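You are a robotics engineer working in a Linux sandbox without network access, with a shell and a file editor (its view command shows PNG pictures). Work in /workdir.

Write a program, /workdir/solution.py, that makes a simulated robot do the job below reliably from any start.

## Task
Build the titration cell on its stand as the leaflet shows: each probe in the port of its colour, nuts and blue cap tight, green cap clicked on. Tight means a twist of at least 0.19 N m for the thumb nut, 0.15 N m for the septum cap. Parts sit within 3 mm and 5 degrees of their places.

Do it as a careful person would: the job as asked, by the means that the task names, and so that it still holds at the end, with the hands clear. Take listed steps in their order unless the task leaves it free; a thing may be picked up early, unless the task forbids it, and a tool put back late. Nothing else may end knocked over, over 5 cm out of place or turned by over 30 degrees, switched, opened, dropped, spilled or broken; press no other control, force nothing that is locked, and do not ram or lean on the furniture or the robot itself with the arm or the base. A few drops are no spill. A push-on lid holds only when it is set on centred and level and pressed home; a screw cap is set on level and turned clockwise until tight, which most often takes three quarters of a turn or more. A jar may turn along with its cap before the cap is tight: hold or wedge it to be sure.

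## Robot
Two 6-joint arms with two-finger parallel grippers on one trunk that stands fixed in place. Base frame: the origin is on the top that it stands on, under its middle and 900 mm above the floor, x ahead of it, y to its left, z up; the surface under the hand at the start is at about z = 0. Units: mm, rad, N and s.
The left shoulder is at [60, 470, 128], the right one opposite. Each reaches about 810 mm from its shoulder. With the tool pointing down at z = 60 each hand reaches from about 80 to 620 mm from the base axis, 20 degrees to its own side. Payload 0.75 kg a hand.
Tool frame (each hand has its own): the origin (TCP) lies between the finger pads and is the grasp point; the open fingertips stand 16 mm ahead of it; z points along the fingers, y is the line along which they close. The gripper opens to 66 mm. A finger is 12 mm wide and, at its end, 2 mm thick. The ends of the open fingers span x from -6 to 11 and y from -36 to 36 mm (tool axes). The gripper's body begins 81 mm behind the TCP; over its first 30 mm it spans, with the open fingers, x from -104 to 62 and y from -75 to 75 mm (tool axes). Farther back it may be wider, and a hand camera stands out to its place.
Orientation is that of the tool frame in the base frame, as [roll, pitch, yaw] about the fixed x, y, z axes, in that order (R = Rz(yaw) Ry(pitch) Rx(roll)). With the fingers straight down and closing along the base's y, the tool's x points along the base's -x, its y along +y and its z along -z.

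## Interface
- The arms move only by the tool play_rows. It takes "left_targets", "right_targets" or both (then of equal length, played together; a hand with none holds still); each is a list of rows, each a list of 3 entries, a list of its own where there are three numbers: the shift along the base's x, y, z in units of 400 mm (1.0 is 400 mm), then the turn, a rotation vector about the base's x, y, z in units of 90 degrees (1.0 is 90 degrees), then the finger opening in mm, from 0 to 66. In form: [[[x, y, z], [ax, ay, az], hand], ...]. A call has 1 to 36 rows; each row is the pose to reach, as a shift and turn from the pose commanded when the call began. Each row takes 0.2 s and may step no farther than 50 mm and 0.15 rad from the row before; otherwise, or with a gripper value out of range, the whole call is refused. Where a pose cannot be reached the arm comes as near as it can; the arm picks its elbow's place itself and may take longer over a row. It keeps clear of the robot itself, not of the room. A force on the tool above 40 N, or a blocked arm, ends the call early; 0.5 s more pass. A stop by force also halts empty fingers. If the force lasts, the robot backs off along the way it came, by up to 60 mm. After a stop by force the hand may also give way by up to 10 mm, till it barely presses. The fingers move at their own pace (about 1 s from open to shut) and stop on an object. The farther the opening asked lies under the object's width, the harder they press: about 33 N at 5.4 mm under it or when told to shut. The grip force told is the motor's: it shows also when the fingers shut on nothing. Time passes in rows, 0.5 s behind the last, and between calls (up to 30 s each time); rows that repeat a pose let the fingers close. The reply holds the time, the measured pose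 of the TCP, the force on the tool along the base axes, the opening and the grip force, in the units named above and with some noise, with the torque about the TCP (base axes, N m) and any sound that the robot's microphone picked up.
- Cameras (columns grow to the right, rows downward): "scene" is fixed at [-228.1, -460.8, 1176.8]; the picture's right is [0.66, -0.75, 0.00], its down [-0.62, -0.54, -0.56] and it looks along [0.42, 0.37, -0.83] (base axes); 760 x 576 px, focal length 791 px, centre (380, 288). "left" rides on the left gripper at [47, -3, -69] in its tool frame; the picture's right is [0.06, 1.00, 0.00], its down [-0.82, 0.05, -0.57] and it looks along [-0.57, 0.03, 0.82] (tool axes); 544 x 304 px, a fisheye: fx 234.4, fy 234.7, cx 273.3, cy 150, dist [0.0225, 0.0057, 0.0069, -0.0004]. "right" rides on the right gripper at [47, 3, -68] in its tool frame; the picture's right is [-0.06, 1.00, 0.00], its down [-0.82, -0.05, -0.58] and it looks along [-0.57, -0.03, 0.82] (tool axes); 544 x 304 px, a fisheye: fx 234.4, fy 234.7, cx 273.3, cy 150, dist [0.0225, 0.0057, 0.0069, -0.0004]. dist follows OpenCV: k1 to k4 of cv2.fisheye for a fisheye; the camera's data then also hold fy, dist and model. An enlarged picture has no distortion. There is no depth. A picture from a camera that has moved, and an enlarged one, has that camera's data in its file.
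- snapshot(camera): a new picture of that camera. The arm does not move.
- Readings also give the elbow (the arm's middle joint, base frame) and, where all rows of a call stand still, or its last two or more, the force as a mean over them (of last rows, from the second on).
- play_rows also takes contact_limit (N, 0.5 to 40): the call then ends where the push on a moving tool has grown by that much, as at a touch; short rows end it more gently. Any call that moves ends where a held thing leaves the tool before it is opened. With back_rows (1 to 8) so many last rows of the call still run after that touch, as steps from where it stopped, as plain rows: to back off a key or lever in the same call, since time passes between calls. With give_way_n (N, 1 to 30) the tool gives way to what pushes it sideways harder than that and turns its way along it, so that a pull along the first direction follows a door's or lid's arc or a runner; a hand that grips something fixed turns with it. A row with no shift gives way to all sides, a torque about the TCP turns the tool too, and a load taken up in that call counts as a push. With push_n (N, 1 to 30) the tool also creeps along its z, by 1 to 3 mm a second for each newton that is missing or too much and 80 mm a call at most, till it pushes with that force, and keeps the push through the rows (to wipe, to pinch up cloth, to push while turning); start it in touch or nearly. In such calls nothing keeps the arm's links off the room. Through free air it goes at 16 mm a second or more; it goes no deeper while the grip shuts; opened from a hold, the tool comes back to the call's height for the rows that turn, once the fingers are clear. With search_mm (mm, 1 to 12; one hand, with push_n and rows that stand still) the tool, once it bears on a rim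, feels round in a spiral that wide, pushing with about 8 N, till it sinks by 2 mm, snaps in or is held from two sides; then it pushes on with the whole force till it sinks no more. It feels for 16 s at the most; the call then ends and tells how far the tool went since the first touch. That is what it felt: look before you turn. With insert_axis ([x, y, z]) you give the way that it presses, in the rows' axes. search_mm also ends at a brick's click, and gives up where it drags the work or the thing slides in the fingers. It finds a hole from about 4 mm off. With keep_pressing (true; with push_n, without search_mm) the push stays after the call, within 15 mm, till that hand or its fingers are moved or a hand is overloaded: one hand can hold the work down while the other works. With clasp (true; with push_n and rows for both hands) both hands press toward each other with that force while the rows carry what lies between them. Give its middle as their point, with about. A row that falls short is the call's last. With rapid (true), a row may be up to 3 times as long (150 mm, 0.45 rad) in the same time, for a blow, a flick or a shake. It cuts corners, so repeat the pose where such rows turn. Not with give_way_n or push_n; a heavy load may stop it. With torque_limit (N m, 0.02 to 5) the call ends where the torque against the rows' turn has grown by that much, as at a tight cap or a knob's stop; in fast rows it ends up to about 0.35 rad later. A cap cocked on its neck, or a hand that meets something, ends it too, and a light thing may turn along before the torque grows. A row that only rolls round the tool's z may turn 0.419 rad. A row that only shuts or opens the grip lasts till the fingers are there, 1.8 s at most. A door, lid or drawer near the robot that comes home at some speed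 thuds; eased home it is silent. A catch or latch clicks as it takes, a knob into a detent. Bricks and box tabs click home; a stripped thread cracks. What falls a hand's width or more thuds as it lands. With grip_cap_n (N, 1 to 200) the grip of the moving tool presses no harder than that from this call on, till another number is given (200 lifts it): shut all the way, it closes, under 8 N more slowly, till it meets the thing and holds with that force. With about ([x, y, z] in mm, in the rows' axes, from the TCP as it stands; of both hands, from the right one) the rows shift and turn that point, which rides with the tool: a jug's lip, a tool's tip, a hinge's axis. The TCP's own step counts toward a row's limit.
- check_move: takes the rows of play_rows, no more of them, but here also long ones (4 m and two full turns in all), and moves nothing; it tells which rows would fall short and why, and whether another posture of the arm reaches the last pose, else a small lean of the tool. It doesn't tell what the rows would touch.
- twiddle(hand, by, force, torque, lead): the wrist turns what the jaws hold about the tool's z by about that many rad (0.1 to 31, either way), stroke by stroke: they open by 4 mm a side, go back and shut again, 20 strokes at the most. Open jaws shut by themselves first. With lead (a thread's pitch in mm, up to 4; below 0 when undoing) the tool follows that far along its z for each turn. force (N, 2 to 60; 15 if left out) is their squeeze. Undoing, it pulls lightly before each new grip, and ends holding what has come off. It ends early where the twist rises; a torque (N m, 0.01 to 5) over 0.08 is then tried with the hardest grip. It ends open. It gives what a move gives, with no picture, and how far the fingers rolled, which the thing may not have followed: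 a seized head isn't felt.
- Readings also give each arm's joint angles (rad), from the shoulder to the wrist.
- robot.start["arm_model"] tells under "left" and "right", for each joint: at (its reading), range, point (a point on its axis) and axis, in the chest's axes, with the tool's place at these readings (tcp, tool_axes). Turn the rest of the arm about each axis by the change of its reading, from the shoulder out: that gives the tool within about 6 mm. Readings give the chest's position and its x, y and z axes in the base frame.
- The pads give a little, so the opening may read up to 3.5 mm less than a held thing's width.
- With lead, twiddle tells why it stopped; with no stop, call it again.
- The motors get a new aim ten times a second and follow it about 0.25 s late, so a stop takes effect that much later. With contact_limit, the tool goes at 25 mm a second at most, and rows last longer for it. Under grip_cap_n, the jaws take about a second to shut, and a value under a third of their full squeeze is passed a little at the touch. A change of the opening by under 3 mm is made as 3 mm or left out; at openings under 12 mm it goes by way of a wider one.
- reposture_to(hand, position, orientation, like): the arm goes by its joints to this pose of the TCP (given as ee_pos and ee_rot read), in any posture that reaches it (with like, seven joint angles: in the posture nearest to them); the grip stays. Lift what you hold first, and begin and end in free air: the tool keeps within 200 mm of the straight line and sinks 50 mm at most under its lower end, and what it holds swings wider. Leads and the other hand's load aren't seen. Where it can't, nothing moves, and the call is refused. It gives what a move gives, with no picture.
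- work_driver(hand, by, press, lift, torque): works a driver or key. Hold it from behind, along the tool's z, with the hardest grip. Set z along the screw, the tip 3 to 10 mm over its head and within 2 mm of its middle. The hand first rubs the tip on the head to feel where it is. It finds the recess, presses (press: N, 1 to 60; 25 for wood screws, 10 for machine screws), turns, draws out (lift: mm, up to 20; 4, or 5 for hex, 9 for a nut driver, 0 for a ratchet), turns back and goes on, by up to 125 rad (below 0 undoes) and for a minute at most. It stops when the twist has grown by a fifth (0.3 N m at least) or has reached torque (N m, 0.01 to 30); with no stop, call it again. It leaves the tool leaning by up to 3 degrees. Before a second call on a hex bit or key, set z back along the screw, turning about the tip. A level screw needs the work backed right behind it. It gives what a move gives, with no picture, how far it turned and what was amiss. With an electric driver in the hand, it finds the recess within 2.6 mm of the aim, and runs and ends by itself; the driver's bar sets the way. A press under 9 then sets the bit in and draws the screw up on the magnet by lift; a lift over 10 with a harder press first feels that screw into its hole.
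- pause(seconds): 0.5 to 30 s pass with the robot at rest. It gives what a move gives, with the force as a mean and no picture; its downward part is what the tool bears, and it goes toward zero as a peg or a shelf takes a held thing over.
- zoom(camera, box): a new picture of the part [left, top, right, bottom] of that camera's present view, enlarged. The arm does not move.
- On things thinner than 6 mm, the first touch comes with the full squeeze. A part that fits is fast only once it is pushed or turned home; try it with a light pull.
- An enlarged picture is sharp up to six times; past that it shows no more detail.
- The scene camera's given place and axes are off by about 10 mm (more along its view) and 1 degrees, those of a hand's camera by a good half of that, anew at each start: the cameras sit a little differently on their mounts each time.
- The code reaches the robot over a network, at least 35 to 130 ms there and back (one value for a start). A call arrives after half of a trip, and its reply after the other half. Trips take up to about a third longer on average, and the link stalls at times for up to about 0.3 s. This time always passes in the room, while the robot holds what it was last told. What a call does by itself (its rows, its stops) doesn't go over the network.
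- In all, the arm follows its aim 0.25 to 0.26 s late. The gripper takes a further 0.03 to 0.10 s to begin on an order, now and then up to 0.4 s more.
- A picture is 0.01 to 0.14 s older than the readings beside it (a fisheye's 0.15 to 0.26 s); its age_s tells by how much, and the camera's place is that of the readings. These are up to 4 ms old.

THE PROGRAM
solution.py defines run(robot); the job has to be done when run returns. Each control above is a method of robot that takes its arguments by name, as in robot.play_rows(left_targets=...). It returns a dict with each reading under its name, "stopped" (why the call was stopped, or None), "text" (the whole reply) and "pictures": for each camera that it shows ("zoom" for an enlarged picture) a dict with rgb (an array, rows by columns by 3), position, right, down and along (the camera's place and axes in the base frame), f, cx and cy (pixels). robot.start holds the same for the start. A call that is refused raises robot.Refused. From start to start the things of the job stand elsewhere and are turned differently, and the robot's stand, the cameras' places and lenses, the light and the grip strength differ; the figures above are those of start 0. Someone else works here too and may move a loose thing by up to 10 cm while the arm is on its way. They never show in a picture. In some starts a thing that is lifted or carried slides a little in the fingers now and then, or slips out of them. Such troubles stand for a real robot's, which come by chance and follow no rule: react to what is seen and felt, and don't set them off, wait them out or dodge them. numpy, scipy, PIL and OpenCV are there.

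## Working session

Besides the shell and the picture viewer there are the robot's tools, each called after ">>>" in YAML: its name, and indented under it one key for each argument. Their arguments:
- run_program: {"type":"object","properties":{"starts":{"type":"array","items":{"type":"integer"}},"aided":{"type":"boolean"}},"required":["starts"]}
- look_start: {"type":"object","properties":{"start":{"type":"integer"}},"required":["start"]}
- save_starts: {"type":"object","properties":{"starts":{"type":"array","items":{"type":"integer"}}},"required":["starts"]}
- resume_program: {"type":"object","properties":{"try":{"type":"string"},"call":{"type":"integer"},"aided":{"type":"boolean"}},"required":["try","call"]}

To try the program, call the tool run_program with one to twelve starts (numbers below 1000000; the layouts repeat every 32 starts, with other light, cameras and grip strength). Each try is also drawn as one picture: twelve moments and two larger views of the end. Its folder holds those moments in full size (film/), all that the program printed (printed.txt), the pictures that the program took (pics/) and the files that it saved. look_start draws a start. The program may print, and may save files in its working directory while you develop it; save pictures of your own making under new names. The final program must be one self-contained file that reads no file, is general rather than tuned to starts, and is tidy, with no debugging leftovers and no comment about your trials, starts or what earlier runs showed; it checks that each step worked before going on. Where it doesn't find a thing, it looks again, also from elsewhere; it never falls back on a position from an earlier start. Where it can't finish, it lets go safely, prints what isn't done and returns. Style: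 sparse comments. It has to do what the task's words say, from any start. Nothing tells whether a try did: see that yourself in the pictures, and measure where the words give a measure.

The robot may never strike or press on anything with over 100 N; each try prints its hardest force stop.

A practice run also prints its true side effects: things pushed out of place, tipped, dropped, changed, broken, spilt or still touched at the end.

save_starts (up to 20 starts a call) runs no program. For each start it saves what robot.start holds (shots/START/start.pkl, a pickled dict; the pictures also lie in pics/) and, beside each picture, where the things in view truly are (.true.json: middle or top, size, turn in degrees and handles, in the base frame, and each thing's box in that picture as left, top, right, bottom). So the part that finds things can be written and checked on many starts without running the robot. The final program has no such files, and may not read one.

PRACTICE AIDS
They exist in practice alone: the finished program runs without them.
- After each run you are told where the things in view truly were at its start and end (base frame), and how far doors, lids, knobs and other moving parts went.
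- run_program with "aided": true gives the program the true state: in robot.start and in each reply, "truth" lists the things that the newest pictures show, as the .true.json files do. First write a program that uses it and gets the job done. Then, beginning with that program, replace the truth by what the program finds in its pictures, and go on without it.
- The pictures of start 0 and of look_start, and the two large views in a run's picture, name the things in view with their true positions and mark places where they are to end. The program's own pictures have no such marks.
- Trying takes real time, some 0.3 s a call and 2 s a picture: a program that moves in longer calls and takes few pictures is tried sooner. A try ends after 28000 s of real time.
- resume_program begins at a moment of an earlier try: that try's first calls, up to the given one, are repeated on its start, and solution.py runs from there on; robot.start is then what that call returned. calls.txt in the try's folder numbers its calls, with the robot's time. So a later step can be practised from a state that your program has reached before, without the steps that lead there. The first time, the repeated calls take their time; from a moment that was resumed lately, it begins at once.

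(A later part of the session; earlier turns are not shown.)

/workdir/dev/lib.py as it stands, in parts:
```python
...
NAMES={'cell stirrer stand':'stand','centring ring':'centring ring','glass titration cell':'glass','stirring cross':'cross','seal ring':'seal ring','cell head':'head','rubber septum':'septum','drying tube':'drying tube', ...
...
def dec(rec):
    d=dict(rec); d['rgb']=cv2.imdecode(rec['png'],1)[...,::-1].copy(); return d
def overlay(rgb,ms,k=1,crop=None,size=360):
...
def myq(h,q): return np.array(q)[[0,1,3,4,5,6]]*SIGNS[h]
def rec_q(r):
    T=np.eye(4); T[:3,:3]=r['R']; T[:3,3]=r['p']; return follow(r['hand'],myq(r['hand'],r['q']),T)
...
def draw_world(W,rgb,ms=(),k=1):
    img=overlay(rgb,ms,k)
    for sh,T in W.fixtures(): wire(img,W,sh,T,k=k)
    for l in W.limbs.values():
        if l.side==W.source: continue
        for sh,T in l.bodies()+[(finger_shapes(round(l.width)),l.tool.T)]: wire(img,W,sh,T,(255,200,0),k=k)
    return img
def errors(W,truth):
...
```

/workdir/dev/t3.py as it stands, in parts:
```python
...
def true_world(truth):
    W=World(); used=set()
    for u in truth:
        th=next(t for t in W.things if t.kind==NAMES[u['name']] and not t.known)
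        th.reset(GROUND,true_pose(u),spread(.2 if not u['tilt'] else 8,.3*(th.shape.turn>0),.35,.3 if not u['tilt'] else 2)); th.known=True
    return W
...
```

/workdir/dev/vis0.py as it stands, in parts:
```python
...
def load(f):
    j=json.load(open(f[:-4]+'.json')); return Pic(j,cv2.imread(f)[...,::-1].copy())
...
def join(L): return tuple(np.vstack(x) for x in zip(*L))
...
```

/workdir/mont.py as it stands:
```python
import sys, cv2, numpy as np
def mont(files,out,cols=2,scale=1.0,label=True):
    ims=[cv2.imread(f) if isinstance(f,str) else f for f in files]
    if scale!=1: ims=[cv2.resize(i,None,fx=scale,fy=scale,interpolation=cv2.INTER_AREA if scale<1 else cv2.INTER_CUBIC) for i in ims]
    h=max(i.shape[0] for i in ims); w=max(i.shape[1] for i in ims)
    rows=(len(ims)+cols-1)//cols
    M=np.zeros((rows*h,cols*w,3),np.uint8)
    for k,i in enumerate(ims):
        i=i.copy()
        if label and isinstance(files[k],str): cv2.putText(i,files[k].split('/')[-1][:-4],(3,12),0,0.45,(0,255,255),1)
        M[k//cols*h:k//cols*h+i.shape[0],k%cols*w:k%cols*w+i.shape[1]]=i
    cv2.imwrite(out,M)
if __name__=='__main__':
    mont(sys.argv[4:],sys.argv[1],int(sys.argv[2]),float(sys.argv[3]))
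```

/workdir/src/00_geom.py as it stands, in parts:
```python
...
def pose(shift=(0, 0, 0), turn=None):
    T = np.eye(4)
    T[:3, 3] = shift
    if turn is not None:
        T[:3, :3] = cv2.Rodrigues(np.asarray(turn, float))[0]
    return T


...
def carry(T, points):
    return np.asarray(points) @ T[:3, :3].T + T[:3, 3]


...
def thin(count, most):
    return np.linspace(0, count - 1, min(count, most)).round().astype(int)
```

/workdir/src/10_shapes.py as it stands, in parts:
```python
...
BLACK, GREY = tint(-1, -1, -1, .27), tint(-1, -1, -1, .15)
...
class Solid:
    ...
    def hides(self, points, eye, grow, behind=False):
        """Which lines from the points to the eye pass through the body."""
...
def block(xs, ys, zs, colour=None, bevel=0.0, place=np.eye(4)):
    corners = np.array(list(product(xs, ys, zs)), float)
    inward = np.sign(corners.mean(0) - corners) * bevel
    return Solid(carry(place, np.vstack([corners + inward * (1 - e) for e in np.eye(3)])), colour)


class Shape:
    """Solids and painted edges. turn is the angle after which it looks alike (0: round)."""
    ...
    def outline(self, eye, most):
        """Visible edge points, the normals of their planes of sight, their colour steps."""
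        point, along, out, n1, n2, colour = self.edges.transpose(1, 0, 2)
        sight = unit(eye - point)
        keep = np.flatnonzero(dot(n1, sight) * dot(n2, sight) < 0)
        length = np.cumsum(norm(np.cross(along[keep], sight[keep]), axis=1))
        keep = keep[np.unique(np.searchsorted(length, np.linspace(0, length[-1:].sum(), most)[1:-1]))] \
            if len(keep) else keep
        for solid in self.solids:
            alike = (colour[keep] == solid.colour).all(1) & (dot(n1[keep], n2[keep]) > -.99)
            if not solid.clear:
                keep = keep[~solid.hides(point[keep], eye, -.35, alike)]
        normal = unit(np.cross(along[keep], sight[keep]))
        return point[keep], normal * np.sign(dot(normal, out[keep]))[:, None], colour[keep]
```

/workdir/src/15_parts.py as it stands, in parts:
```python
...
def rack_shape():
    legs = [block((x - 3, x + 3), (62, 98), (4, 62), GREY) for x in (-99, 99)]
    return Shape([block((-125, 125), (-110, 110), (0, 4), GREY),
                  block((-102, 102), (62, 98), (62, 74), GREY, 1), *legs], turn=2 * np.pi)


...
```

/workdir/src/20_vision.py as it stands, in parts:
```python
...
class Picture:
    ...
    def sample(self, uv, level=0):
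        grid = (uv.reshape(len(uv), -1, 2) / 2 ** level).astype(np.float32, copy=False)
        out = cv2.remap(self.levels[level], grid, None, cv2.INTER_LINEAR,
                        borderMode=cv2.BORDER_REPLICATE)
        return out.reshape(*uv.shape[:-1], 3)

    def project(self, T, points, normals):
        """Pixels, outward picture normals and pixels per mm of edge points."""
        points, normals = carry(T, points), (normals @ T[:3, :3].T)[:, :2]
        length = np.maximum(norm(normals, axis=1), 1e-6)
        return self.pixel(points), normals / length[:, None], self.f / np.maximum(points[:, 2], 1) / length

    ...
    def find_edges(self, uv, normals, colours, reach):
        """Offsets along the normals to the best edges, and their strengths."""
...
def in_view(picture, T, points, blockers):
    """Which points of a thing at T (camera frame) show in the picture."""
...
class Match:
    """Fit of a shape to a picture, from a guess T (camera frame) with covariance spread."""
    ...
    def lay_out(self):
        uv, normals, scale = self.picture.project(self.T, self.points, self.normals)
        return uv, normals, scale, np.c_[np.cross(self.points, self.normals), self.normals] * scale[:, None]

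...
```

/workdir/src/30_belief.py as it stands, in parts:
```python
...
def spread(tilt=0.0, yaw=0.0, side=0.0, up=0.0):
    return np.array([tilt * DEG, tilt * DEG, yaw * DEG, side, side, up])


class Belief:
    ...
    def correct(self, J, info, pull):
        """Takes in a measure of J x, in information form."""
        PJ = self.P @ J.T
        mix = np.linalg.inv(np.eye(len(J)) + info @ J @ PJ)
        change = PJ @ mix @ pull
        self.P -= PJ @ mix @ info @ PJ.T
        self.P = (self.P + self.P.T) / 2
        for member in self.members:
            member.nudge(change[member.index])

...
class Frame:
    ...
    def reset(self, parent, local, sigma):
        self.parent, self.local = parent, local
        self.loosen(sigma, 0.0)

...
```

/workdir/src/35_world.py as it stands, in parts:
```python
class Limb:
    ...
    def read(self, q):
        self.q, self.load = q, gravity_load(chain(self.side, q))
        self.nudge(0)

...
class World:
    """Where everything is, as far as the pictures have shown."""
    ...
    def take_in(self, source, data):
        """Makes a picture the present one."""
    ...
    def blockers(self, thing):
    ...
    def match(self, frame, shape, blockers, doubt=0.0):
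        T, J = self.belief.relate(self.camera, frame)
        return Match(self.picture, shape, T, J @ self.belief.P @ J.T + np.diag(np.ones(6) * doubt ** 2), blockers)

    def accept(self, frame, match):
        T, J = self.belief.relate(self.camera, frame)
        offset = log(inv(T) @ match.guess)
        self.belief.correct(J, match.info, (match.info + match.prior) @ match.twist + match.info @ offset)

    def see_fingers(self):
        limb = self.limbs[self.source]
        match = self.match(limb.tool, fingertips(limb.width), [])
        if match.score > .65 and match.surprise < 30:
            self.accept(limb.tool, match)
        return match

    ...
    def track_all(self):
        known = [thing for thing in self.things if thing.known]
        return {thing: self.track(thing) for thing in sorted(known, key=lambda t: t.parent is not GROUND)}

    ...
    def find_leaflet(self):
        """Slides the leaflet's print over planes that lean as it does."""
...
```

View /workdir/tmp/a.png

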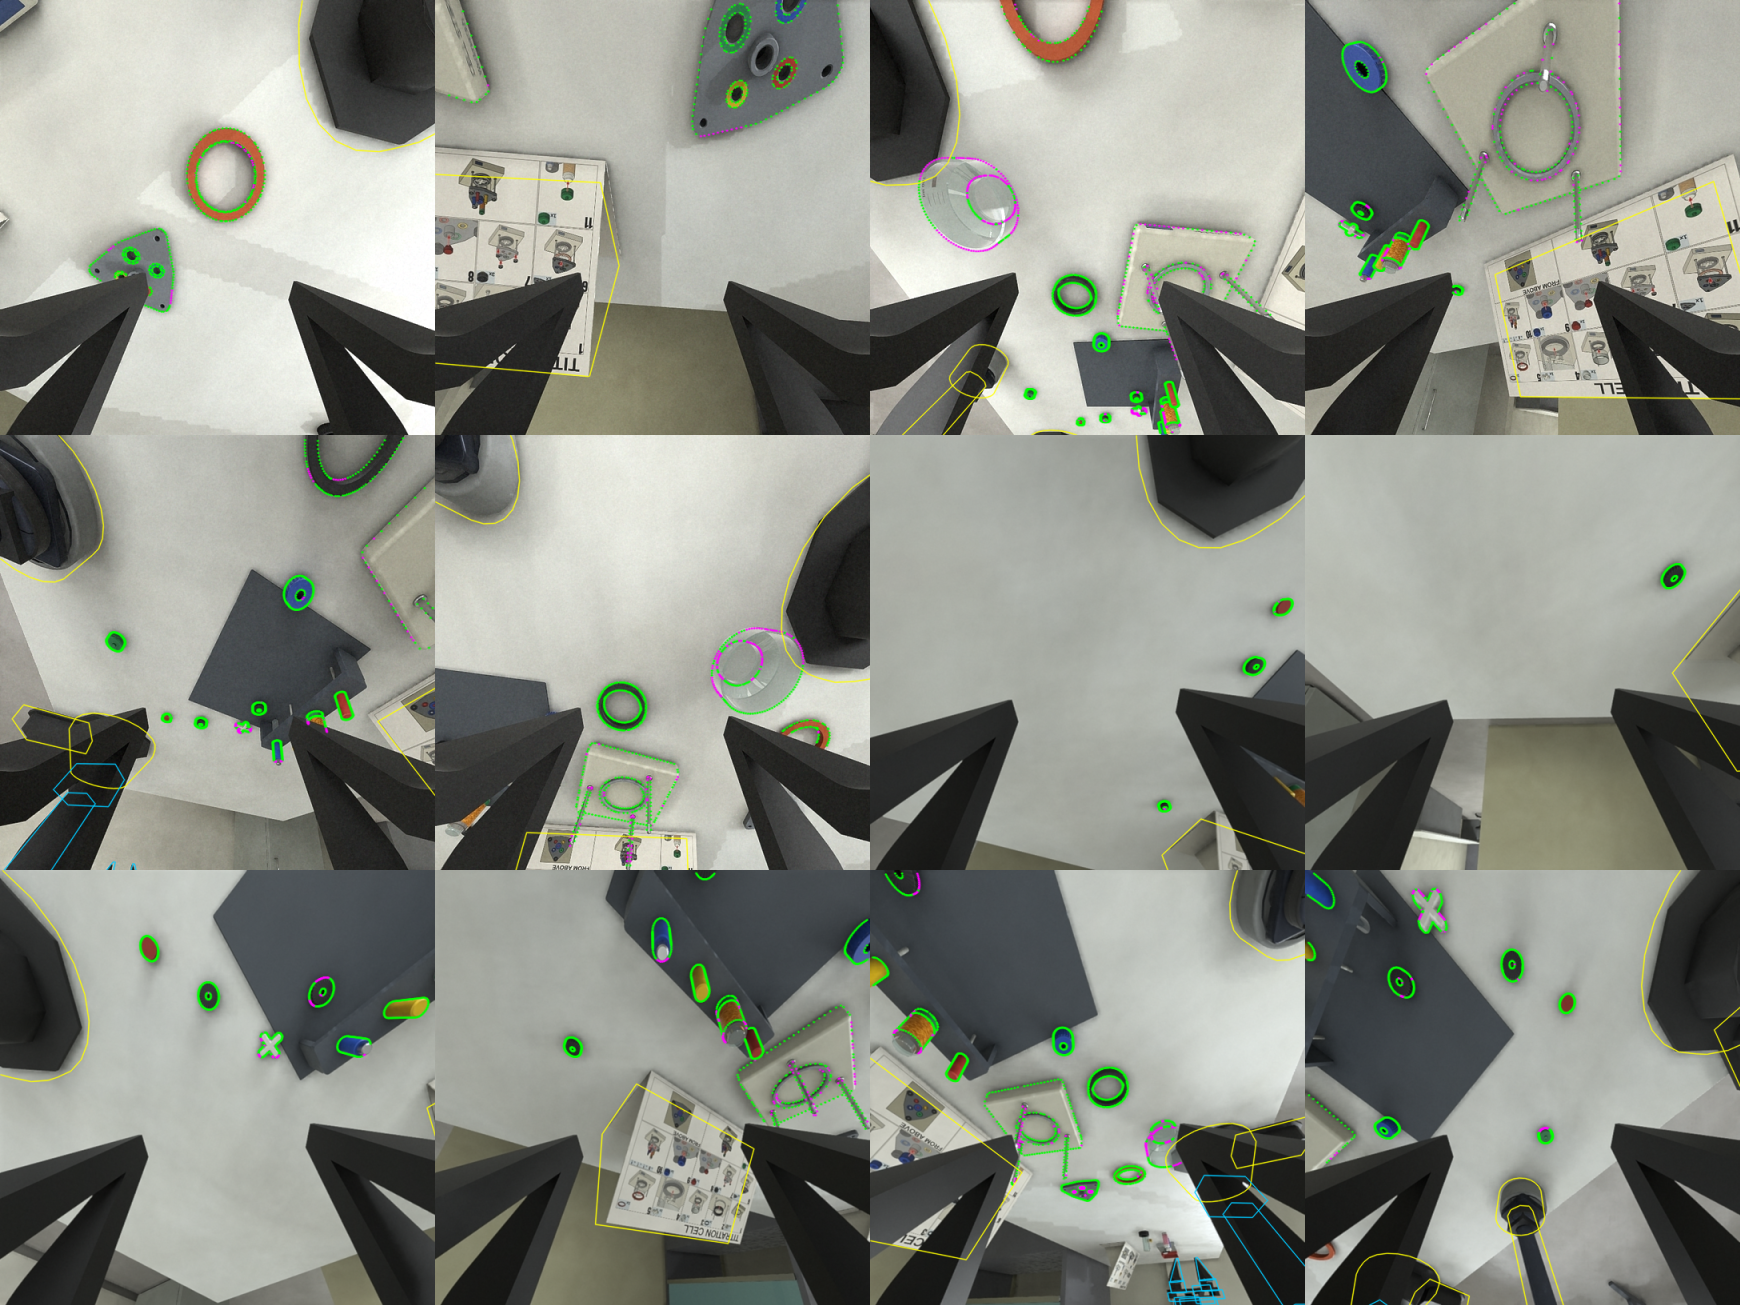

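```bash
cd /workdir/dev; cat > t4.py <<'EOF'
from lib import *
from t3 import true_world
def run(s):
    D=pickle.load(open(f'../runs/008_start{s}/log.pkl','rb')); full=D['scene'][0]
    W=true_world(D['start']['truth']); ims=[]
    for h in SIDES: W.limbs[h].read(myq(h,full['q'][h]))
    W.take_in('scene',dec(full)); W.find_leaflet()
    for k,r in enumerate([full,full]+D['scene'][1:]):
        W.take_in('scene',dec(r)); ms=W.track_all()
        if k<8 or k>18: print(k,' '.join('%s%d/%d%s'%(t.kind[:4],m.score*100,m.surprise,'' if m.seen else '!') for t,m in ms.items() if m.count>=12), log(inv(W.picture.stated)@W.scene.T)*[57,57,57,1,1,1])
    W.take_in('scene',dec(full)); W.leaflet_score=.4; W.find_leaflet()
    return draw_world(W,dec(full)['rgb'],list(W.track_all().values()),1.2)
ims=[run(int(s)) for s in sys.argv[1:]]
mont(ims,'../tmp/a.png',2,1)
EOF
python t4.py 0 10; cat dims.py d1.py | head -90
```

```text
0 stan90/4 head81/2 seal100/2 cent99/10 glas56/0 blue96/5 gree98/0 sept100/0 nut100/3 nut100/6 nut99/2 cros68/4 drai100/1 dosi100/0 elec96/1 dryi79/1 [ -0.5   -0.57   0.21 -19.34   1.12  -2.42]
1 stan89/0 head78/0 seal100/0 cent99/0 glas54/0 blue99/0 gree97/0 sept100/0 nut100/0 nut100/0 nut99/0 cros68/0 drai100/0 dosi100/0 elec97/0 dryi78/0 [ -0.5   -0.57   0.21 -19.36   1.03  -2.58]
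2 stan90/1 head96/0 seal100/4 cent100/1 glas52/0 [ -0.5   -0.58   0.22 -19.25   0.94  -2.72]
3 cent95/0 blue97/2 gree88/13 [ -0.51  -0.58   0.22 -19.1    0.81  -2.23]
4 stan84/0 nut100/0 drai100/1 dosi100/0! dryi70/0 [ -0.51  -0.58   0.22 -19.21   0.67  -2.33]
5 blue100/4 sept100/0 nut100/0 nut93/0 cros51/0 dosi100/3 elec98/0 [ -0.52  -0.58   0.22 -19.22   0.43  -2.45]
6 stan83/0 cent100/0! [ -0.52  -0.58   0.22 -19.29   0.44  -2.49]
7 cent97/0 glas44/0! [ -0.52  -0.58   0.22 -19.24   0.37  -2.53]
19 nut86/0 cros49/0! elec100/0 [ -0.52  -0.58   0.22 -19.31   0.31  -2.54]
20 cent97/0 blue98/2 [ -0.52  -0.58   0.22 -19.28   0.32  -2.49]
21 gree97/3 [ -0.52  -0.58   0.22 -19.31   0.34  -2.44]
0 stan69/3 seal97/7 cent98/5 glas29/1! blue99/3 gree100/1 sept100/0 nut76/0 nut97/0 nut100/0 cros57/3 drai100/0 dosi100/0 elec84/1 dryi78/0 [-0.88 -0.39  1.   14.06 -5.58 -5.29]
1 stan70/1 seal98/0 cent98/0 glas30/0! blue100/0 gree100/0 sept100/0 nut76/0 nut97/0 nut100/0 cros55/0 drai100/0 dosi100/0 elec84/0 dryi77/0 [-0.9  -0.41  1.   14.56 -6.13 -5.7 ]
2 stan68/2 cent100/0 [-0.91 -0.4   0.99 14.4  -6.36 -5.78]
3 stan51/2 seal90/3 glas44/1! sept99/0 [-0.94 -0.43  1.   14.94 -6.86 -6.14]
4 stan73/0 gree100/1 nut76/0 nut94/0 nut87/0 drai100/0 dosi100/0 elec96/0 dryi81/1 [-0.94 -0.41  0.99 14.49 -6.82 -6.02]
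5 stan59/0 blue100/5 cros67/2 [-0.93 -0.4   0.99 14.2  -6.8  -5.93]
6 stan70/0 cent100/1 glas28/0! cros88/2 [-0.94 -0.4   0.99 14.17 -6.93 -5.99]
7 stan74/0 cent100/0 [-0.94 -0.4   0.99 14.19 -6.99 -6.02]
19 blue98/0 nut80/0 [-0.93 -0.38  0.97 13.92 -6.86 -5.45]
20 blue93/0 cros87/0 [-0.93 -0.38  0.97 13.91 -6.86 -5.43]
21 gree100/0 nut85/0 dosi100/0 elec100/0 dryi89/0 [-0.93 -0.38  0.97 13.94 -6.83 -5.4 ]
from lib import *
from scipy.spatial import cKDTree
def keep_small(d,r,size=None):
    return r
def load_all():
    out={}
    for d in sorted(glob.glob('../runs/00[68]_start*')):
        D=pickle.load(open(d+'/log.pkl','rb'))
        out[d]=(balance_of(cv2.imread(d+'/pics/000_scene.png')[...,::-1]),[r for r in D['scene'] if 'truth' in r],D['start']['truth'])
    return out
def calibrate():
    out={}
    for d,(bal,recs,truth) in load_all().items():
        B=Belief(); cam=None; sc=[]
        for r in sorted(recs,key=lambda r:['seal ring','centring ring','stand','septum','green cap','blue cap','nut','dosing tip','drain tube'].index(NAMES[r['tag']]) if NAMES[r['tag']] in ['seal ring','centring ring','stand','septum','green cap','blue cap','nut','dosing tip','drain tube'] else 99):
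            n=NAMES[r['tag']]
            if n in('glass','cross','stand','head','drying tube','electrode','rack') or r['truth']['tilt']: continue
            p=Picture(dec(r),bal)
            if cam is None: cam=Frame(B,GROUND,p.stated,np.r_[[.014]*3,8,8,15]); th=Frame(B)
            th.reset(GROUND,true_pose(r['truth']),spread(.1,0,.4,.3))
            T,J=B.relate(cam,th); m=Match(p,SHAPES[n],T,J@B.P@J.T,[])
            sc.append(m.score)
            if m.score>.45 and m.surprise<25: B.correct(J,m.info,(m.info+m.prior)@m.twist)
        print(d[-8:],np.array(sc),np.degrees(log(inv(p.stated)@cam.T)[:3]),log(inv(p.stated)@cam.T)[3:])
        out[d]=cam.T
    pickle.dump(out,open('scenecams.pkl','wb'))
def fit(name,make,g,sig,its=6,show=8,floor=.25,tilt=.1):
    cams=pickle.load(open('scenecams.pkl','rb')); data=[]
    for d,(bal,recs,truth) in load_all().items():
        for r in recs:
            if NAMES[r['tag']]==name and not r['truth']['tilt']:
                Tw=true_pose(r['truth']); dd=dec(r)
                bl=[(SHAPES[NAMES[t['name']]].solids,inv(cams[d])@true_pose(t),1.5) for t in truth if t is not r['truth'] and t['centre']!=r['truth']['centre'] and NAMES[t['name']] in SHAPES]
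                data.append((dd['rgb'],Picture(dd,bal),inv(cams[d])@Tw,bl))
    g=np.array(g,float); g0=g.copy(); sig=np.array(sig,float)
    for it in range(its):
        sh=make(*g); eps=.004
        trees=[cKDTree(make(*(g+e*eps)).edges[:,0]) for e in np.eye(len(g))]
        A=np.diag(1/sig**2); b=(g0-g)/sig**2; ms=[]
        for rgb,p,T,bl in data:
            S=np.diag(spread(tilt,.4*(sh.turn>0),1.0,.6)**2); m=Match(p,sh,T,S,bl); ms.append(m)
            if m.count<12 or m.score<floor: continue
            uv,n,scale,J=m.lay_out(); reach=max(2,8*.65**it)
            off,st=p.find_edges(uv,n,m.colours,reach)
            G=np.array([dot(t.data[t.query(m.points)[1]]-m.points,m.normals)/eps for t in trees]).T.clip(-3,3)*scale[:,None]
            w=np.clip(st,0,1)*(st>.3)/(1+(off/(reach*.5))**2)*24/len(uv)/.5**2
            H=J.T@(J*w[:,None])+m.prior; K=J.T@(G*w[:,None])
            A+=G.T@(G*w[:,None])-K.T@np.linalg.solve(H,K); b+=G.T@(w*off)-K.T@np.linalg.solve(H,J.T@(w*off)-m.prior@m.twist)
        if it<its-1: g+=np.linalg.solve(A,b)*1.2
    print(name,g,'+-',np.sqrt(np.diag(np.linalg.inv(A)))); print('  scores',np.sort([m.score for m in ms])[::-1])
    o=np.argsort([-m.score for m in ms]); o=[i for i in o if ms[i].count>=12]
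    return [overlay(data[i][0],[ms[i]],crop=ms[i],size=400) for i in np.array(o)[thin(len(o)*3//4,show)]]
if __name__=='__main__': calibrate()
from dims import *
def stand(deck,bev,ro,ri,zr,b1,b2,rr,rod,tip):
    s=[block((-80,80),(-85,85),(0,deck),BEIGE,bev),lathe([(ro,deck),(ro,zr-b1),(ro-b1,zr)],SLATE,ri)]
    s+=[lathe([(rod,deck),(rod,153-tip),(rod-tip,153)],STEEL,at=polar(rr,a*DEG)[:2]) for a in (90,210,330)]
    return Shape(s,turn=6.28)
def head(rr,a,b,c,d,m,th,hole,nb,pr,*r):
    plan=np.array([carry(rot(t*DEG*EZ),[x,y,0])[:2] for t in (0,120,240) for x,y in ((a,b),(-a,b),(c,d),(-c,d),(0,-m))])
    plate=Solid([(x,y,z) for x,y in plan for z in (0,th)],GREY)
    marks=[rim(hole,th,GREY,polar(rr,t*DEG)[:2]) for t in (90,210,330)]+[rim(nb,32,GREY)]
    for t,col,i,o in zip((45,135,225,315),(BLUE,GREEN,YELLOW,RED),r[:4],r[4:]):
        at=polar(pr,t*DEG)[:2]; marks+=[rim(o,th,col,at),rim(i,th,col,at,inward=True)]
    return Shape([plate,drum(10,15,32,.8)],marks,6.28)
def ring(r,ri,b): return Shape([drum(r,0,16,b,BLACK,bore=ri)])
def seal(r,ri,rs,z,b): return Shape([drum(r,z,12,b,ORANGE,bore=ri),drum(rs,0,z,b,ORANGE,bore=ri)])
def glass(r,rf,z1,z2,top):
    return Shape([lathe([(rf,z1),(r,z2),(r,top)],GLASS),lathe([(rf,0),(rf,z1)],GLASS)])
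def cross(l,w,h,b): return Shape([block((-l,l),(-w,w),(0,h),WHITE,b),block((-w,w),(-l,l),(0,h),WHITE,b)],turn=1.57)
def nut(r,z,b,hole): return Shape([drum(r,z,17,b,BLACK),drum(7,0,z,.3)],[rim(hole,17,BLACK)])
def septum(r,z,b,rp,b2): return Shape([drum(r,z,14,b,RED),drum(rp,0,z,b2,RED)])
def bcap(r,b,hole,h): return Shape([drum(r,0,h,b,BLUE)],[rim(hole,h,BLACK)])
def gcap(r,h,b,b0): return Shape([lathe([(r-b0,0),(r,b0),(r,h-b),(r-b,h)],GREEN),drum(3,h,19,.8,GREEN)])
def tube(col): return lambda r,z0,z1,b: Shape([lathe([(r,z0),(r,z1-b),(r-b,z1)],col)])
def dry(r,z0,z1,z2,r2): return Shape([lathe([(r,z0),(r,z1)],GREEN),lathe([(r2,z1+.5),(r2,z2)],ORANGE)])
F={'stand':(stand,[33,2,46.5,39.5,41,1,1,66,3,1],[3]*10),
'head':(head,[66,4,76.5,9,73,54,16,3.5,6,30,6,8,5,5,10,12,9,9],[2]*18),
'centring ring':(ring,[39,31,1],[2]*3),'seal ring':(seal,[50,40,43,8,.4],[2,2,2,2,.2]),
'glass':(glass,[47,30,20,40,82],[2,2,5,5,1]),'cross':(cross,[19,5,12,2],[1]*4),'nut':(nut,[12.7,5,.8,3],[1,1,.4,1]),
'septum':(septum,[10,7,.6,6,.8],[1,1,.3,1,.3]),'blue cap':(bcap,[15.2,.8,5,21],[1,.3,1,1]),'green cap':(gcap,[12.5,15,1.5,.5],[1,1,1,.2]),
'drain tube':(tube(RED),[7,66,110,1.2],[1,1,1,.5]),'dosing tip':(tube(YELLOW),[7,66,110,1.2],[1,1,1,.5]),'electrode':(tube(BLUE),[8,66,108,1],[1,1,3,.5]),
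'drying tube':(dry,[12,15,24,62,11.8],[1,3,3,4,1])}
if __name__=='__main__':
  ims=[]
  for n in sys.argv[2:]: ims+=fit(n,*F[n],show=int(sys.argv[1]))
  mont(ims,'../tmp/a.png',4)
```

```bash
cd /workdir/dev; cat > d4.py <<'EOF'
from lib import *
from t3 import true_world
from scipy.spatial import cKDTree
def rack_pose(truth):
    P={NAMES[u['name']]:np.array(u['centre'][:2],float) for u in truth if NAMES[u['name']] in SLOTS}
    if len(P)<4: return None
    a=np.array([SLOTS[k][:2] for k in P],float); b=np.array(list(P.values()))
    d=np.polyfit(a[:,0],b,1); yaw=np.arctan2(d[0][1],d[0][0])
    return pose([*d[1],0],EZ*yaw)@pose([0,-80,0])
def collect():
    data=[]
    for s in (0,1,2,3,4,7,8,10,12,15,16,17):
        D=pickle.load(open(f'../runs/008_start{s}/log.pkl','rb')); full=D['scene'][0]; truth=D['start']['truth']
        Tr=rack_pose(truth)
        if Tr is None: continue
        W=true_world(truth)
        for h in SIDES: W.limbs[h].read(myq(h,full['q'][h]))
        W.take_in('scene',dec(full)); W.find_leaflet()
        def keep(d):
            T=inv(W.camera.T)@Tr; bl=W.blockers(W['rack'])
            pts=SHAPES['rack'].points
            if in_view(W.picture,T,pts,bl).mean()>.4: data.append((d['rgb'],W.balance[W.source],{k:v for k,v in d.items() if k not in('rgb','png')},T,[(next((k for k,v in SHAPES.items() if v is sh),None) or sh,T_,g) for sh,T_,g in bl if norm(T_[:3,3]-T[:3,3])<600]))
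        for k,r in enumerate([full,full]+D['scene'][1:5]):
            d=dec(r); W.take_in('scene',d); W.track_all()
            if k>1: keep(d)
        for h in SIDES:
          for rep in range(2):
            for r in D[h]:
                L=W.limbs[h]; L.read(rec_q(r)); L.width=r['width']; d=dec(r); W.take_in(h,d)
                if not rep: W.see_fingers()
                ms=W.track_all()
                if rep and sum(m.seen for m in ms.values())>3 and norm((inv(W.camera.T)@Tr)[:3,3])<430: keep(d)
          W.limbs[h].read(myq(h,full['q'][h]))
    return data
data=collect(); print(len(data))
data=[(rgb,Picture(dict(d,rgb=rgb),bal),T,[(SHAPES[sh] if isinstance(sh,str) else sh,a,b) for sh,a,b in bl]) for rgb,bal,d,T,bl in data]
def make(mx,my0,my1,mz,bx,by0,by1,bz0,bz1,lx0,lx1,ly0,ly1):
    legs=[block((s*lx0,s*lx1),(ly0,ly1),(mz,bz0),GREY) for s in (-1,1)]
    return Shape([block((-mx,mx),(my0,my1),(0,mz),GREY),block((-bx,bx),(by0,by1),(bz0,bz1),GREY,1),*legs],turn=6.28)
g=np.array([125,-110,110,4,102,62,98,62,74,96,102,62,98.]); g0=g.copy(); sig=np.full(len(g),3.)
its=7
for it in range(its):
    sh=make(*g); eps=.004
    trees=[cKDTree(make(*(g+e*eps)).edges[:,0]) for e in np.eye(len(g))]
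    A=np.diag(1/sig**2); b=(g0-g)/sig**2; ms=[]
    for rgb,p,T,bl in data:
        S=np.diag(spread(.1,.3,.7,.4)**2); m=Match(p,sh,T,S,bl); ms.append(m)
        if m.count<12 or m.score<.25: continue
        uv,n,scale,J=m.lay_out(); reach=max(2,8*.65**it)
        off,st=p.find_edges(uv,n,m.colours,reach)
        G=np.array([dot(t.data[t.query(m.points)[1]]-m.points,m.normals)/eps for t in trees]).T.clip(-3,3)*scale[:,None]
        w=np.clip(st,0,1)*(st>.3)/(1+(off/(reach*.5))**2)*24/len(uv)/.5**2
        H=J.T@(J*w[:,None])+m.prior; K=J.T@(G*w[:,None])
        A+=G.T@(G*w[:,None])-K.T@np.linalg.solve(H,K); b+=G.T@(w*off)-K.T@np.linalg.solve(H,J.T@(w*off)-m.prior@m.twist)
    if it<its-1: g+=np.linalg.solve(A,b)*1.2
print(g,np.sqrt(np.diag(np.linalg.inv(A)))); print(np.sort([m.score for m in ms]))
o=[i for i in np.argsort([norm(d[2][:3,3])/d[1].f for d in data]) if ms[i].count>=12]
mont([overlay(data[i][0],[ms[i]],crop=ms[i],size=480) for i in np.array(o)[thin(len(o),6)]],'../tmp/a.png',3)
EOF
python d4.py
```

```text
36
[ 125.16 -110.09  110.22    2.27  104.65   60.81   99.75   58.33   75.     97.41  104.79   60.52   99.87] [0.09 0.13 0.19 0.26 0.12 0.22 0.18 0.32 0.24 0.82 0.16 0.22 0.27]
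[0.82 0.84 0.98 0.98 0.98 0.98 0.98 0.99 0.99 0.99 0.99 0.99 0.99 1.   1.   1.   1.   1.   1.   1.   1.   1.   1.   1.   1.   1.   1.   1.   1.   1.   1.   1.   1.
 1.   1.   1.  ]
```

View /workdir/tmp/a.png

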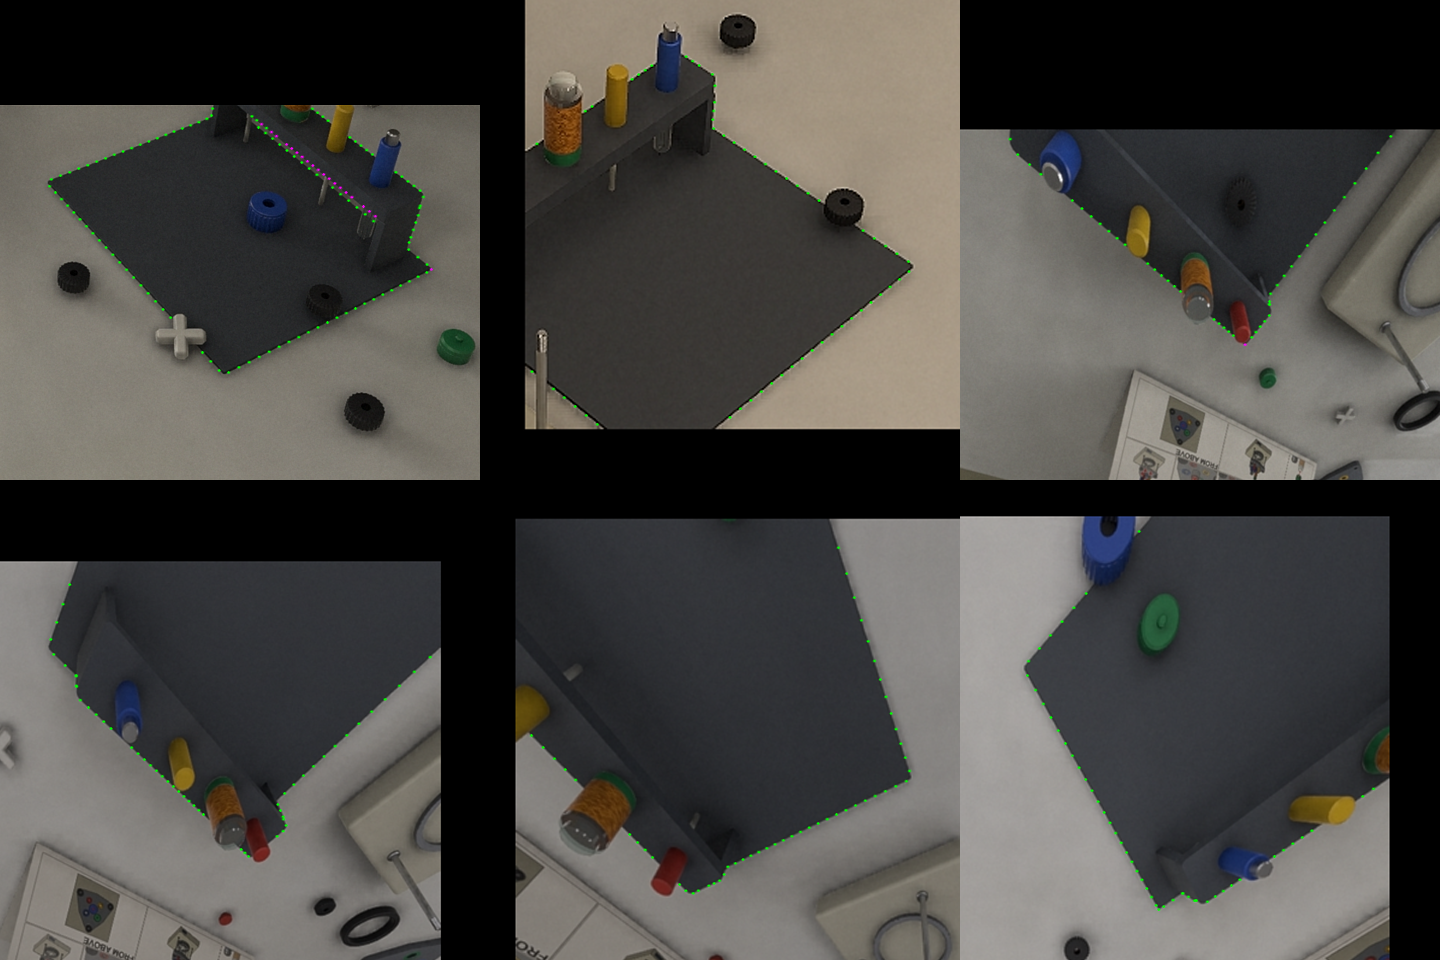

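```bash
cd /workdir && python - <<'EOF'
import re
def sub(f,a,b):
    s=open(f).read(); assert s.count(a)==1,(f,a,s.count(a)); open(f,'w').write(s.replace(a,b))
sub('src/15_parts.py','''    legs = [block((x - 3, x + 3), (62, 98), (4, 62), GREY) for x in (-99, 99)]
    return Shape([block((-125, 125), (-110, 110), (0, 4), GREY),
                  block((-102, 102), (62, 98), (62, 74), GREY, 1), *legs], turn=2 * np.pi)''',
'''    legs = [block((x - 3.8, x + 3.8), (60.3, 99.7), (3, 60), GREY) for x in (-101, 101)]
    return Shape([block((-125, 125), (-110, 110), (0, 3), GREY),
                  block((-104.8, 104.8), (60.3, 99.7), (59, 74.5), GREY, 1), *legs], turn=2 * np.pi)''')
sub('src/10_shapes.py','''            if not solid.clear:
                keep = keep[~solid.hides(point[keep], eye, -.35, alike)]''','''            keep = keep[~solid.hides(point[keep], eye, -.35, alike)]''')
sub('src/30_belief.py','''        self.P = (self.P + self.P.T) / 2
''','''        # Large corrections leave errors of second order behind.
        self.P = (self.P + self.P.T) / 2 + np.diag((.04 * change) ** 2)
''')
sub('src/35_world.py','''        self.belief.correct(J, match.info, (match.info + match.prior) @ match.twist + match.info @ offset)
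''','''        floor = .08 + .25 * T[2, 3] / match.picture.f
        blur = np.linalg.inv(np.eye(6) + match.info * spread(.15, .1, floor, floor) ** 2)
        pull = (match.info + match.prior) @ match.twist + match.info @ offset
        self.belief.correct(J, blur @ match.info, blur @ pull)
''')
EOF
mkdir -p dev; cat > dev/sub.py <<'EOF'
def sub(f,a,b):
    f='/workdir/'+f; s=open(f).read(); assert s.count(a)==1,(f,a[:60],s.count(a)); open(f,'w').write(s.replace(a,b))
EOF
cd dev; python t2.py 0; python t2.py 1 2 3 4 7 8 10 12 15 16 17
```

```text
left 0 f0.99 head94/9 seal88/4
left 1 f0.98 stan87/8! head94/10
left 2 f0.98 stan62/10 rack98/11 seal93/1 cent100/11 glas24/0! blue100/0 gree96/0 nut91/1 nut94/1 cros41/10! drai98/0 dosi94/0 elec100/2 dryi70/0
left 3 f0.99 stan69/3 rack94/12 blue97/3 nut93/1 nut92/1 cros75/19 drai96/1 dosi100/0 elec83/3 dryi74/0
left 4 f0.87 stan71/3 rack98/9 cent86/1 blue98/3 gree100/0 sept99/1 nut97/2 nut99/1 cros64/3 drai100/0 elec88/0 dryi92/1
left 5 f0.96 stan82/0 rack100/0! head100/3! seal96/1 cent100/1 glas53/0 blue100/0!
right 0 f0.55 rack47/2! sept96/2 nut96/5 nut100/1
right 1 f0.99 nut100/5
right 2 f1.00 rack97/0 sept100/3 nut99/1 nut69/0 cros90/30! dosi100/1 elec98/1
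right 3 f1.00 stan76/1 rack97/1 blue100/1 nut100/0 nut100/0 drai100/0 dosi100/1 elec93/1 dryi73/0
right 4 f0.87 stan85/1 rack100/0 head77/6 seal99/1 cent98/4 glas69/1 blue100/0 nut66/1 drai100/0 dosi100/0 dryi79/0
right 5 f1.00 stan83/0! rack100/0 blue100/0 gree77/0 sept100/1 nut98/0 nut91/0 cros80/33! elec100/0
0 t 6.0 1.6  f:glas:65 l2:sept:95 MISS [] BAD [] mean [-3.04 -2.41] sd [1.01 1.71 0.69]
left [ 1.01  0.13 -0.36 -1.7   1.77 -1.66] [0.36 0.51 1.51 1.64] [ 0.37  0.28 -0.01 -1.01 -0.52 -0.38]
right [ 0.97  0.4  -0.54 -2.92  1.11  2.6 ] [-0.77  0.16  2.59  4.2 ] [-0.08 -0.57  0.29 -1.02  4.28  9.92]
1 t 7.3 6.7  f:cros:65! t:gree:92 l0:seal:94 r1:cros:61! r3:cros:58! MISS ['cross'] BAD [] mean [ 0.21 -1.05] sd [0.65 1.59 0.53]
2 t 7.4 6.6  f:glas:66 f:cros:69! l5:cros:69! r0:cros:67! MISS ['cross'] BAD [] mean [ 1.54 -3.76] sd [0.74 0.8  0.3 ]
3 t 6.1 1.7  f:glas:62 t:sept:100 MISS [] BAD ['glass'] mean [-11.24 -10.08] sd [30.96 26.07  0.13]
4 t 7.5 1.6  f:glas:70 t:cros:77 MISS [] BAD [] mean [-1.83  5.62] sd [3.96 1.5  0.34]
7 t 6.1 2.8  f:stan:70 f:cros:74 l2:seal:100 l4:glas:58! r4:glas:64 MISS [] BAD [] mean [-3.37 -2.84] sd [2.67 1.98 0.19]
8 t 7.1 2.7  f:glas:61! t:glas:62 l0:seal:84 l2:cros:85 MISS [] BAD [] mean [ 3.43 -0.73] sd [0.45 0.88 0.17]
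10 t 7.0 4.4  f:stan:72 f:glas:66 f:cros:71! t:gree:100 t:cros:69! l0:head:87 l2:cros:58! l4:cros:58! l5:cros:72 MISS [] BAD ['glass'] mean [  9.51 -30.95] sd [ 49.08 115.62   0.7 ]
12 t 6.3 2.3  f:stan:74 l0:seal:84 l4:glas:63 MISS [] BAD ['glass'] mean [ 18.47 -20.67] sd [81.25 87.38  0.21]
15 t 6.8 1.3  f:cros:66! t:cros:61! t:cros:96 MISS [] BAD [] mean [ 2.77 -0.77] sd [0.64 1.17 0.42]
16 t 7.2 5.1  f:glas:59! f:cros:62! t:cros:60! t:glas:63 l2:stan:90 r0:cros:93 MISS [] BAD ['nut', 'drain tube', 'dosing tip', 'electrode', 'drying tube'] mean [-20.02  19.05] sd [40.06 40.99  1.26]
17 t 7.6 4.0  f:glas:72 t:sept:100 l4:cros:72 MISS [] BAD ['cross'] mean [ 24.25 -12.87] sd [94.16 54.62  0.24]
```

```bash
cd /workdir/dev; cat > coll.py <<'EOF'
"""Collects, for each thing, pictures with true camera-relative poses."""
from lib import *
from t3 import true_world
from d4pose import rack_pose
out=[]
for s in (0,1,2,3,4,7,8,10,12,15,16,17):
    D=pickle.load(open(f'../runs/008_start{s}/log.pkl','rb')); full=D['scene'][0]; truth=D['start']['truth']
    W=true_world(truth); Tr=rack_pose(truth)
    if Tr is not None: W['rack'].reset(GROUND,Tr,spread(.1,.3,.5,.2)); W['rack'].known=True
    for h in SIDES: W.limbs[h].read(myq(h,full['q'][h]))
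    W.take_in('scene',dec(full)); W.find_leaflet()
    def keep(r,tag):
        out.append(dict(s=s,tag=tag,rec={k:v for k,v in r.items() if k in('png','position','right','down','along','f','cx','cy')},bal=W.balance[W.source],cam=W.camera.T.copy(),source=W.source,
          things=[(t.kind,t.T.copy()) for t in W.things if t.known],leaflet=W.leaflet,limbs={h:(l.q.copy(),l.errors.copy(),l.width) for h,l in W.limbs.items()}))
    for k,r in enumerate([full,full]+D['scene'][1:]):
        W.take_in('scene',dec(r)); W.track_all()
        if k: keep(r,r['tag'])
    for h in SIDES:
      for rep in range(2):
        for i,r in enumerate(D[h]):
            L=W.limbs[h]; L.read(rec_q(r)); L.width=r['width']; W.take_in(h,dec(r))
            if not rep: W.see_fingers()
            ms=W.track_all()
            if rep and sum(m.seen for m in ms.values())>2: keep(r,h)
      W.limbs[h].read(myq(h,full['q'][h]))
pickle.dump(out,open('coll.pkl','wb')); print(len(out))
EOF
sed -n '1p;4,9p' d4.py > d4pose.py; python coll.py
cat > cl.py <<'EOF'
from lib import *
C=pickle.load(open('/workdir/dev/coll.pkl','rb'))
def world_of(c):
    W=World(); W.leaflet=c['leaflet']
    for kind,T in c['things']:
        t=next(t for t in W.things if t.kind==kind and not t.known); t.reset(GROUND,T,0.); t.known=True
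    for h,(q,e,w) in c['limbs'].items(): W.limbs[h].errors=e; W.limbs[h].width=w; W.limbs[h].read(q)
    d=dec(c['rec']); W.picture=Picture(d,c['bal']); W.source=c['source']; W.camera.reset(GROUND,c['cam'],0.)
    return W,d['rgb']
def cases(kind,tags,shown=.7):
    for c in C:
        if c['tag'] not in tags: continue
        T=[T for k,T in c['things'] if k==kind]
        if not T: continue
        P=carry(inv(c['cam'])@T[0],SHAPES[kind].middle); r=c['rec']
        if P[2]<20 or abs(P[0]/P[2])*r['f']>r['cx'] or abs(P[1]/P[2])*r['f']>r['cy']: continue
        W,rgb=world_of(c); th=W[kind]
        m=W.match(th,th.shape,W.blockers(th),spread(.3,1*(th.shape.turn>0),1,.5))
        if m.shown>shown and m.count>=12: yield c,W,rgb,m
def both(rgb,m,size=260):
    return [overlay(rgb,[],crop=m,size=size),overlay(rgb,[m],crop=m,size=size)]
if __name__=='__main__':
    kind=sys.argv[1]; L=[(c['s'],m.score,overlay(rgb,[m] if sys.argv[3]=='1' else [],crop=m,size=250)) for c,W,rgb,m in cases(kind,sys.argv[2].split(','))]
    print([(s,round(sc,2)) for s,sc,_ in L]); mont([L[i][2] for i in thin(len(L),24)],'../tmp/a.png',6)
EOF
python cl.py glass tile,left,right 0
```

```text
368
[(0, np.float64(0.42)), (0, np.float64(0.55)), (0, np.float64(0.68)), (1, np.float64(0.47)), (1, np.float64(0.54)), (1, np.float64(0.5)), (2, np.float64(0.52)), (2, np.float64(0.77)), (2, np.float64(0.54)), (3, np.float64(0.78)), (3, np.float64(0.62)), (3, np.float64(0.66)), (4, np.float64(0.57)), (4, np.float64(0.64)), (4, np.float64(0.77)), (7, np.float64(0.34)), (7, np.float64(0.4)), (7, np.float64(0.65)), (8, np.float64(1.0)), (8, np.float64(0.47)), (8, np.float64(0.76)), (10, np.float64(0.49)), (10, np.float64(0.45)), (10, np.float64(0.58)), (12, np.float64(0.82)), (12, np.float64(0.53)), (15, np.float64(0.64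)), (15, np.float64(0.56)), (15, np.float64(0.57)), (15, np.float64(0.56)), (15, np.float64(0.99)), (16, np.float64(0.88)), (16, np.float64(0.37)), (17, np.float64(0.61)), (17, np.float64(0.82)), (17, np.float64(0.57)), (17, np.float64(0.64)), (17, np.float64(0.45))]
```

View /workdir/tmp/a.png

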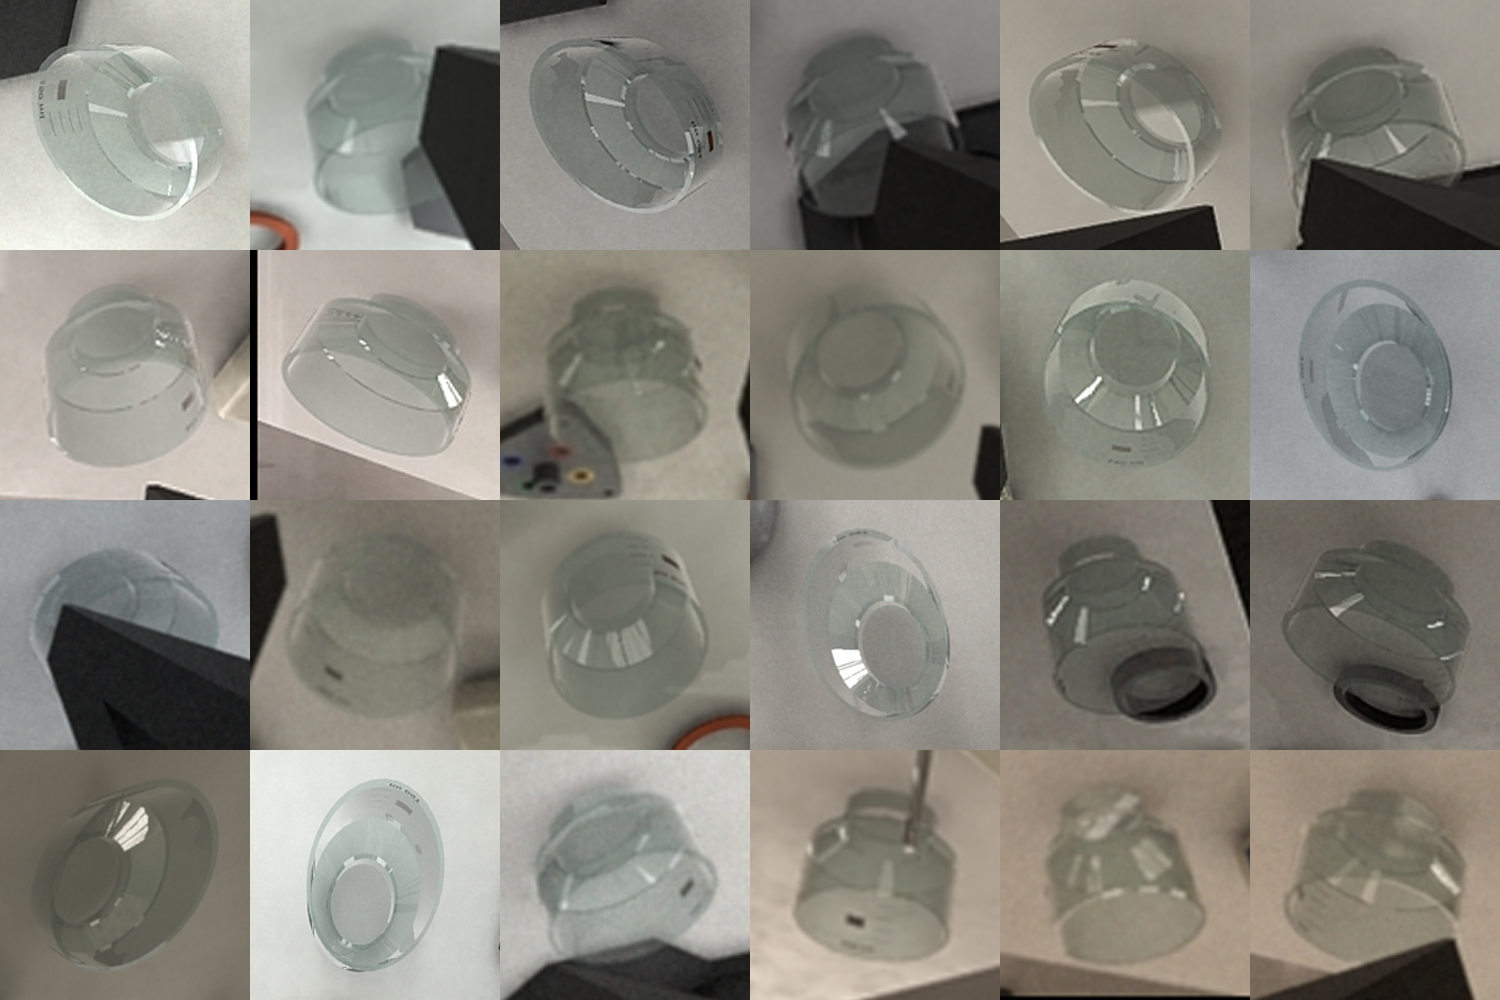

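```bash
cd /workdir/dev; python cl.py cross tile,left,right 0 | cut -c1-10; cat > t5.py <<'EOF'
from cl import *
for kind in ('glass','cross'):
  rows=[]
  for c,W,rgb,m in cases(kind,['tile','left','right']):
    uv,n,scale=W.picture.project(m.guess,m.points,m.normals)
    prof=np.array([np.median(W.picture.sample(uv+n*(scale*d)[:,None])/W.picture.sample(uv+n*(scale*12)[:,None]),axis=0) for d in ((-14,-8,-4,-1.5,1.5,4) if kind=='glass' else (-5,-3,-1.5,1.5,3,5))])
    rows.append(prof)
  rows=np.array(rows); lum=rows.mean(2)
  print(kind,len(rows))
  for name,v in (('lum',lum),('g-r',(rows[...,1]-rows[...,0])/lum),('b-r',(rows[...,2]-rows[...,0])/lum)):
    print(name); print((np.percentile(v,[3,25,50,75,97],axis=0)*100).round(1))
EOF
python t5.py
```

```text
[(0, np.fl
glass 38
lum
[[ 71.2  71.1  74.6  79.8  88.9  92.6]
 [ 78.6  77.7  79.6  85.2  95.8  97.9]
 [ 81.7  82.2  84.8  87.6  97.8  98.6]
 [ 86.6  86.8  87.2  92.5  99.   99.4]
 [ 92.7  95.3 101.5 106.2  99.9 100.1]]
g-r
[[ 3.5  2.   1.6  1.5  0.1 -0.3]
 [ 4.2  3.5  2.6  2.4  0.3 -0.1]
 [ 4.8  3.9  3.4  3.1  0.6  0.2]
 [ 5.3  4.8  4.1  3.9  0.8  0.3]
 [ 6.2  5.7  5.   4.6  1.7  0.8]]
b-r
[[ 2.   1.3  0.3  0.5 -0.1 -0.5]
 [ 2.9  2.4  1.9  1.5  0.2 -0.1]
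 [ 3.3  3.   2.6  2.3  0.3  0.1]
 [ 3.8  3.5  3.2  3.1  0.7  0.2]
 [ 4.6  4.5  4.4  4.3  1.2  0.5]]
cross 53
lum
[[ 62.5  66.2  68.8  75.4  80.   86.8]
 [ 83.6  82.2  83.   81.7  84.2  89.5]
 [ 99.9  97.7  92.1  85.3  88.   91.8]
 [105.3 103.6  98.   89.2  91.1  93.8]
 [122.5 120.8 110.2  98.   98.2  98.3]]
g-r
[[-1.9 -1.4 -1.3 -1.5 -0.9 -0.7]
 [-0.7 -0.7 -0.7 -0.7 -0.6 -0.4]
 [-0.4 -0.5 -0.4 -0.3 -0.2 -0.2]
 [-0.  -0.3 -0.1 -0.1  0.1  0.1]
 [ 0.9  0.3  0.1  0.3  0.5  0.7]]
b-r
[[-4.9 -4.7 -4.6 -2.  -1.6 -1.3]
 [-2.2 -2.5 -2.  -1.1 -0.6 -0.6]
 [-1.4 -1.5 -1.4 -0.7 -0.3 -0.1]
 [-0.6 -0.8 -0.5 -0.2  0.   0.1]
 [ 1.2  1.2  1.6  0.4  0.7  0.5]]
```

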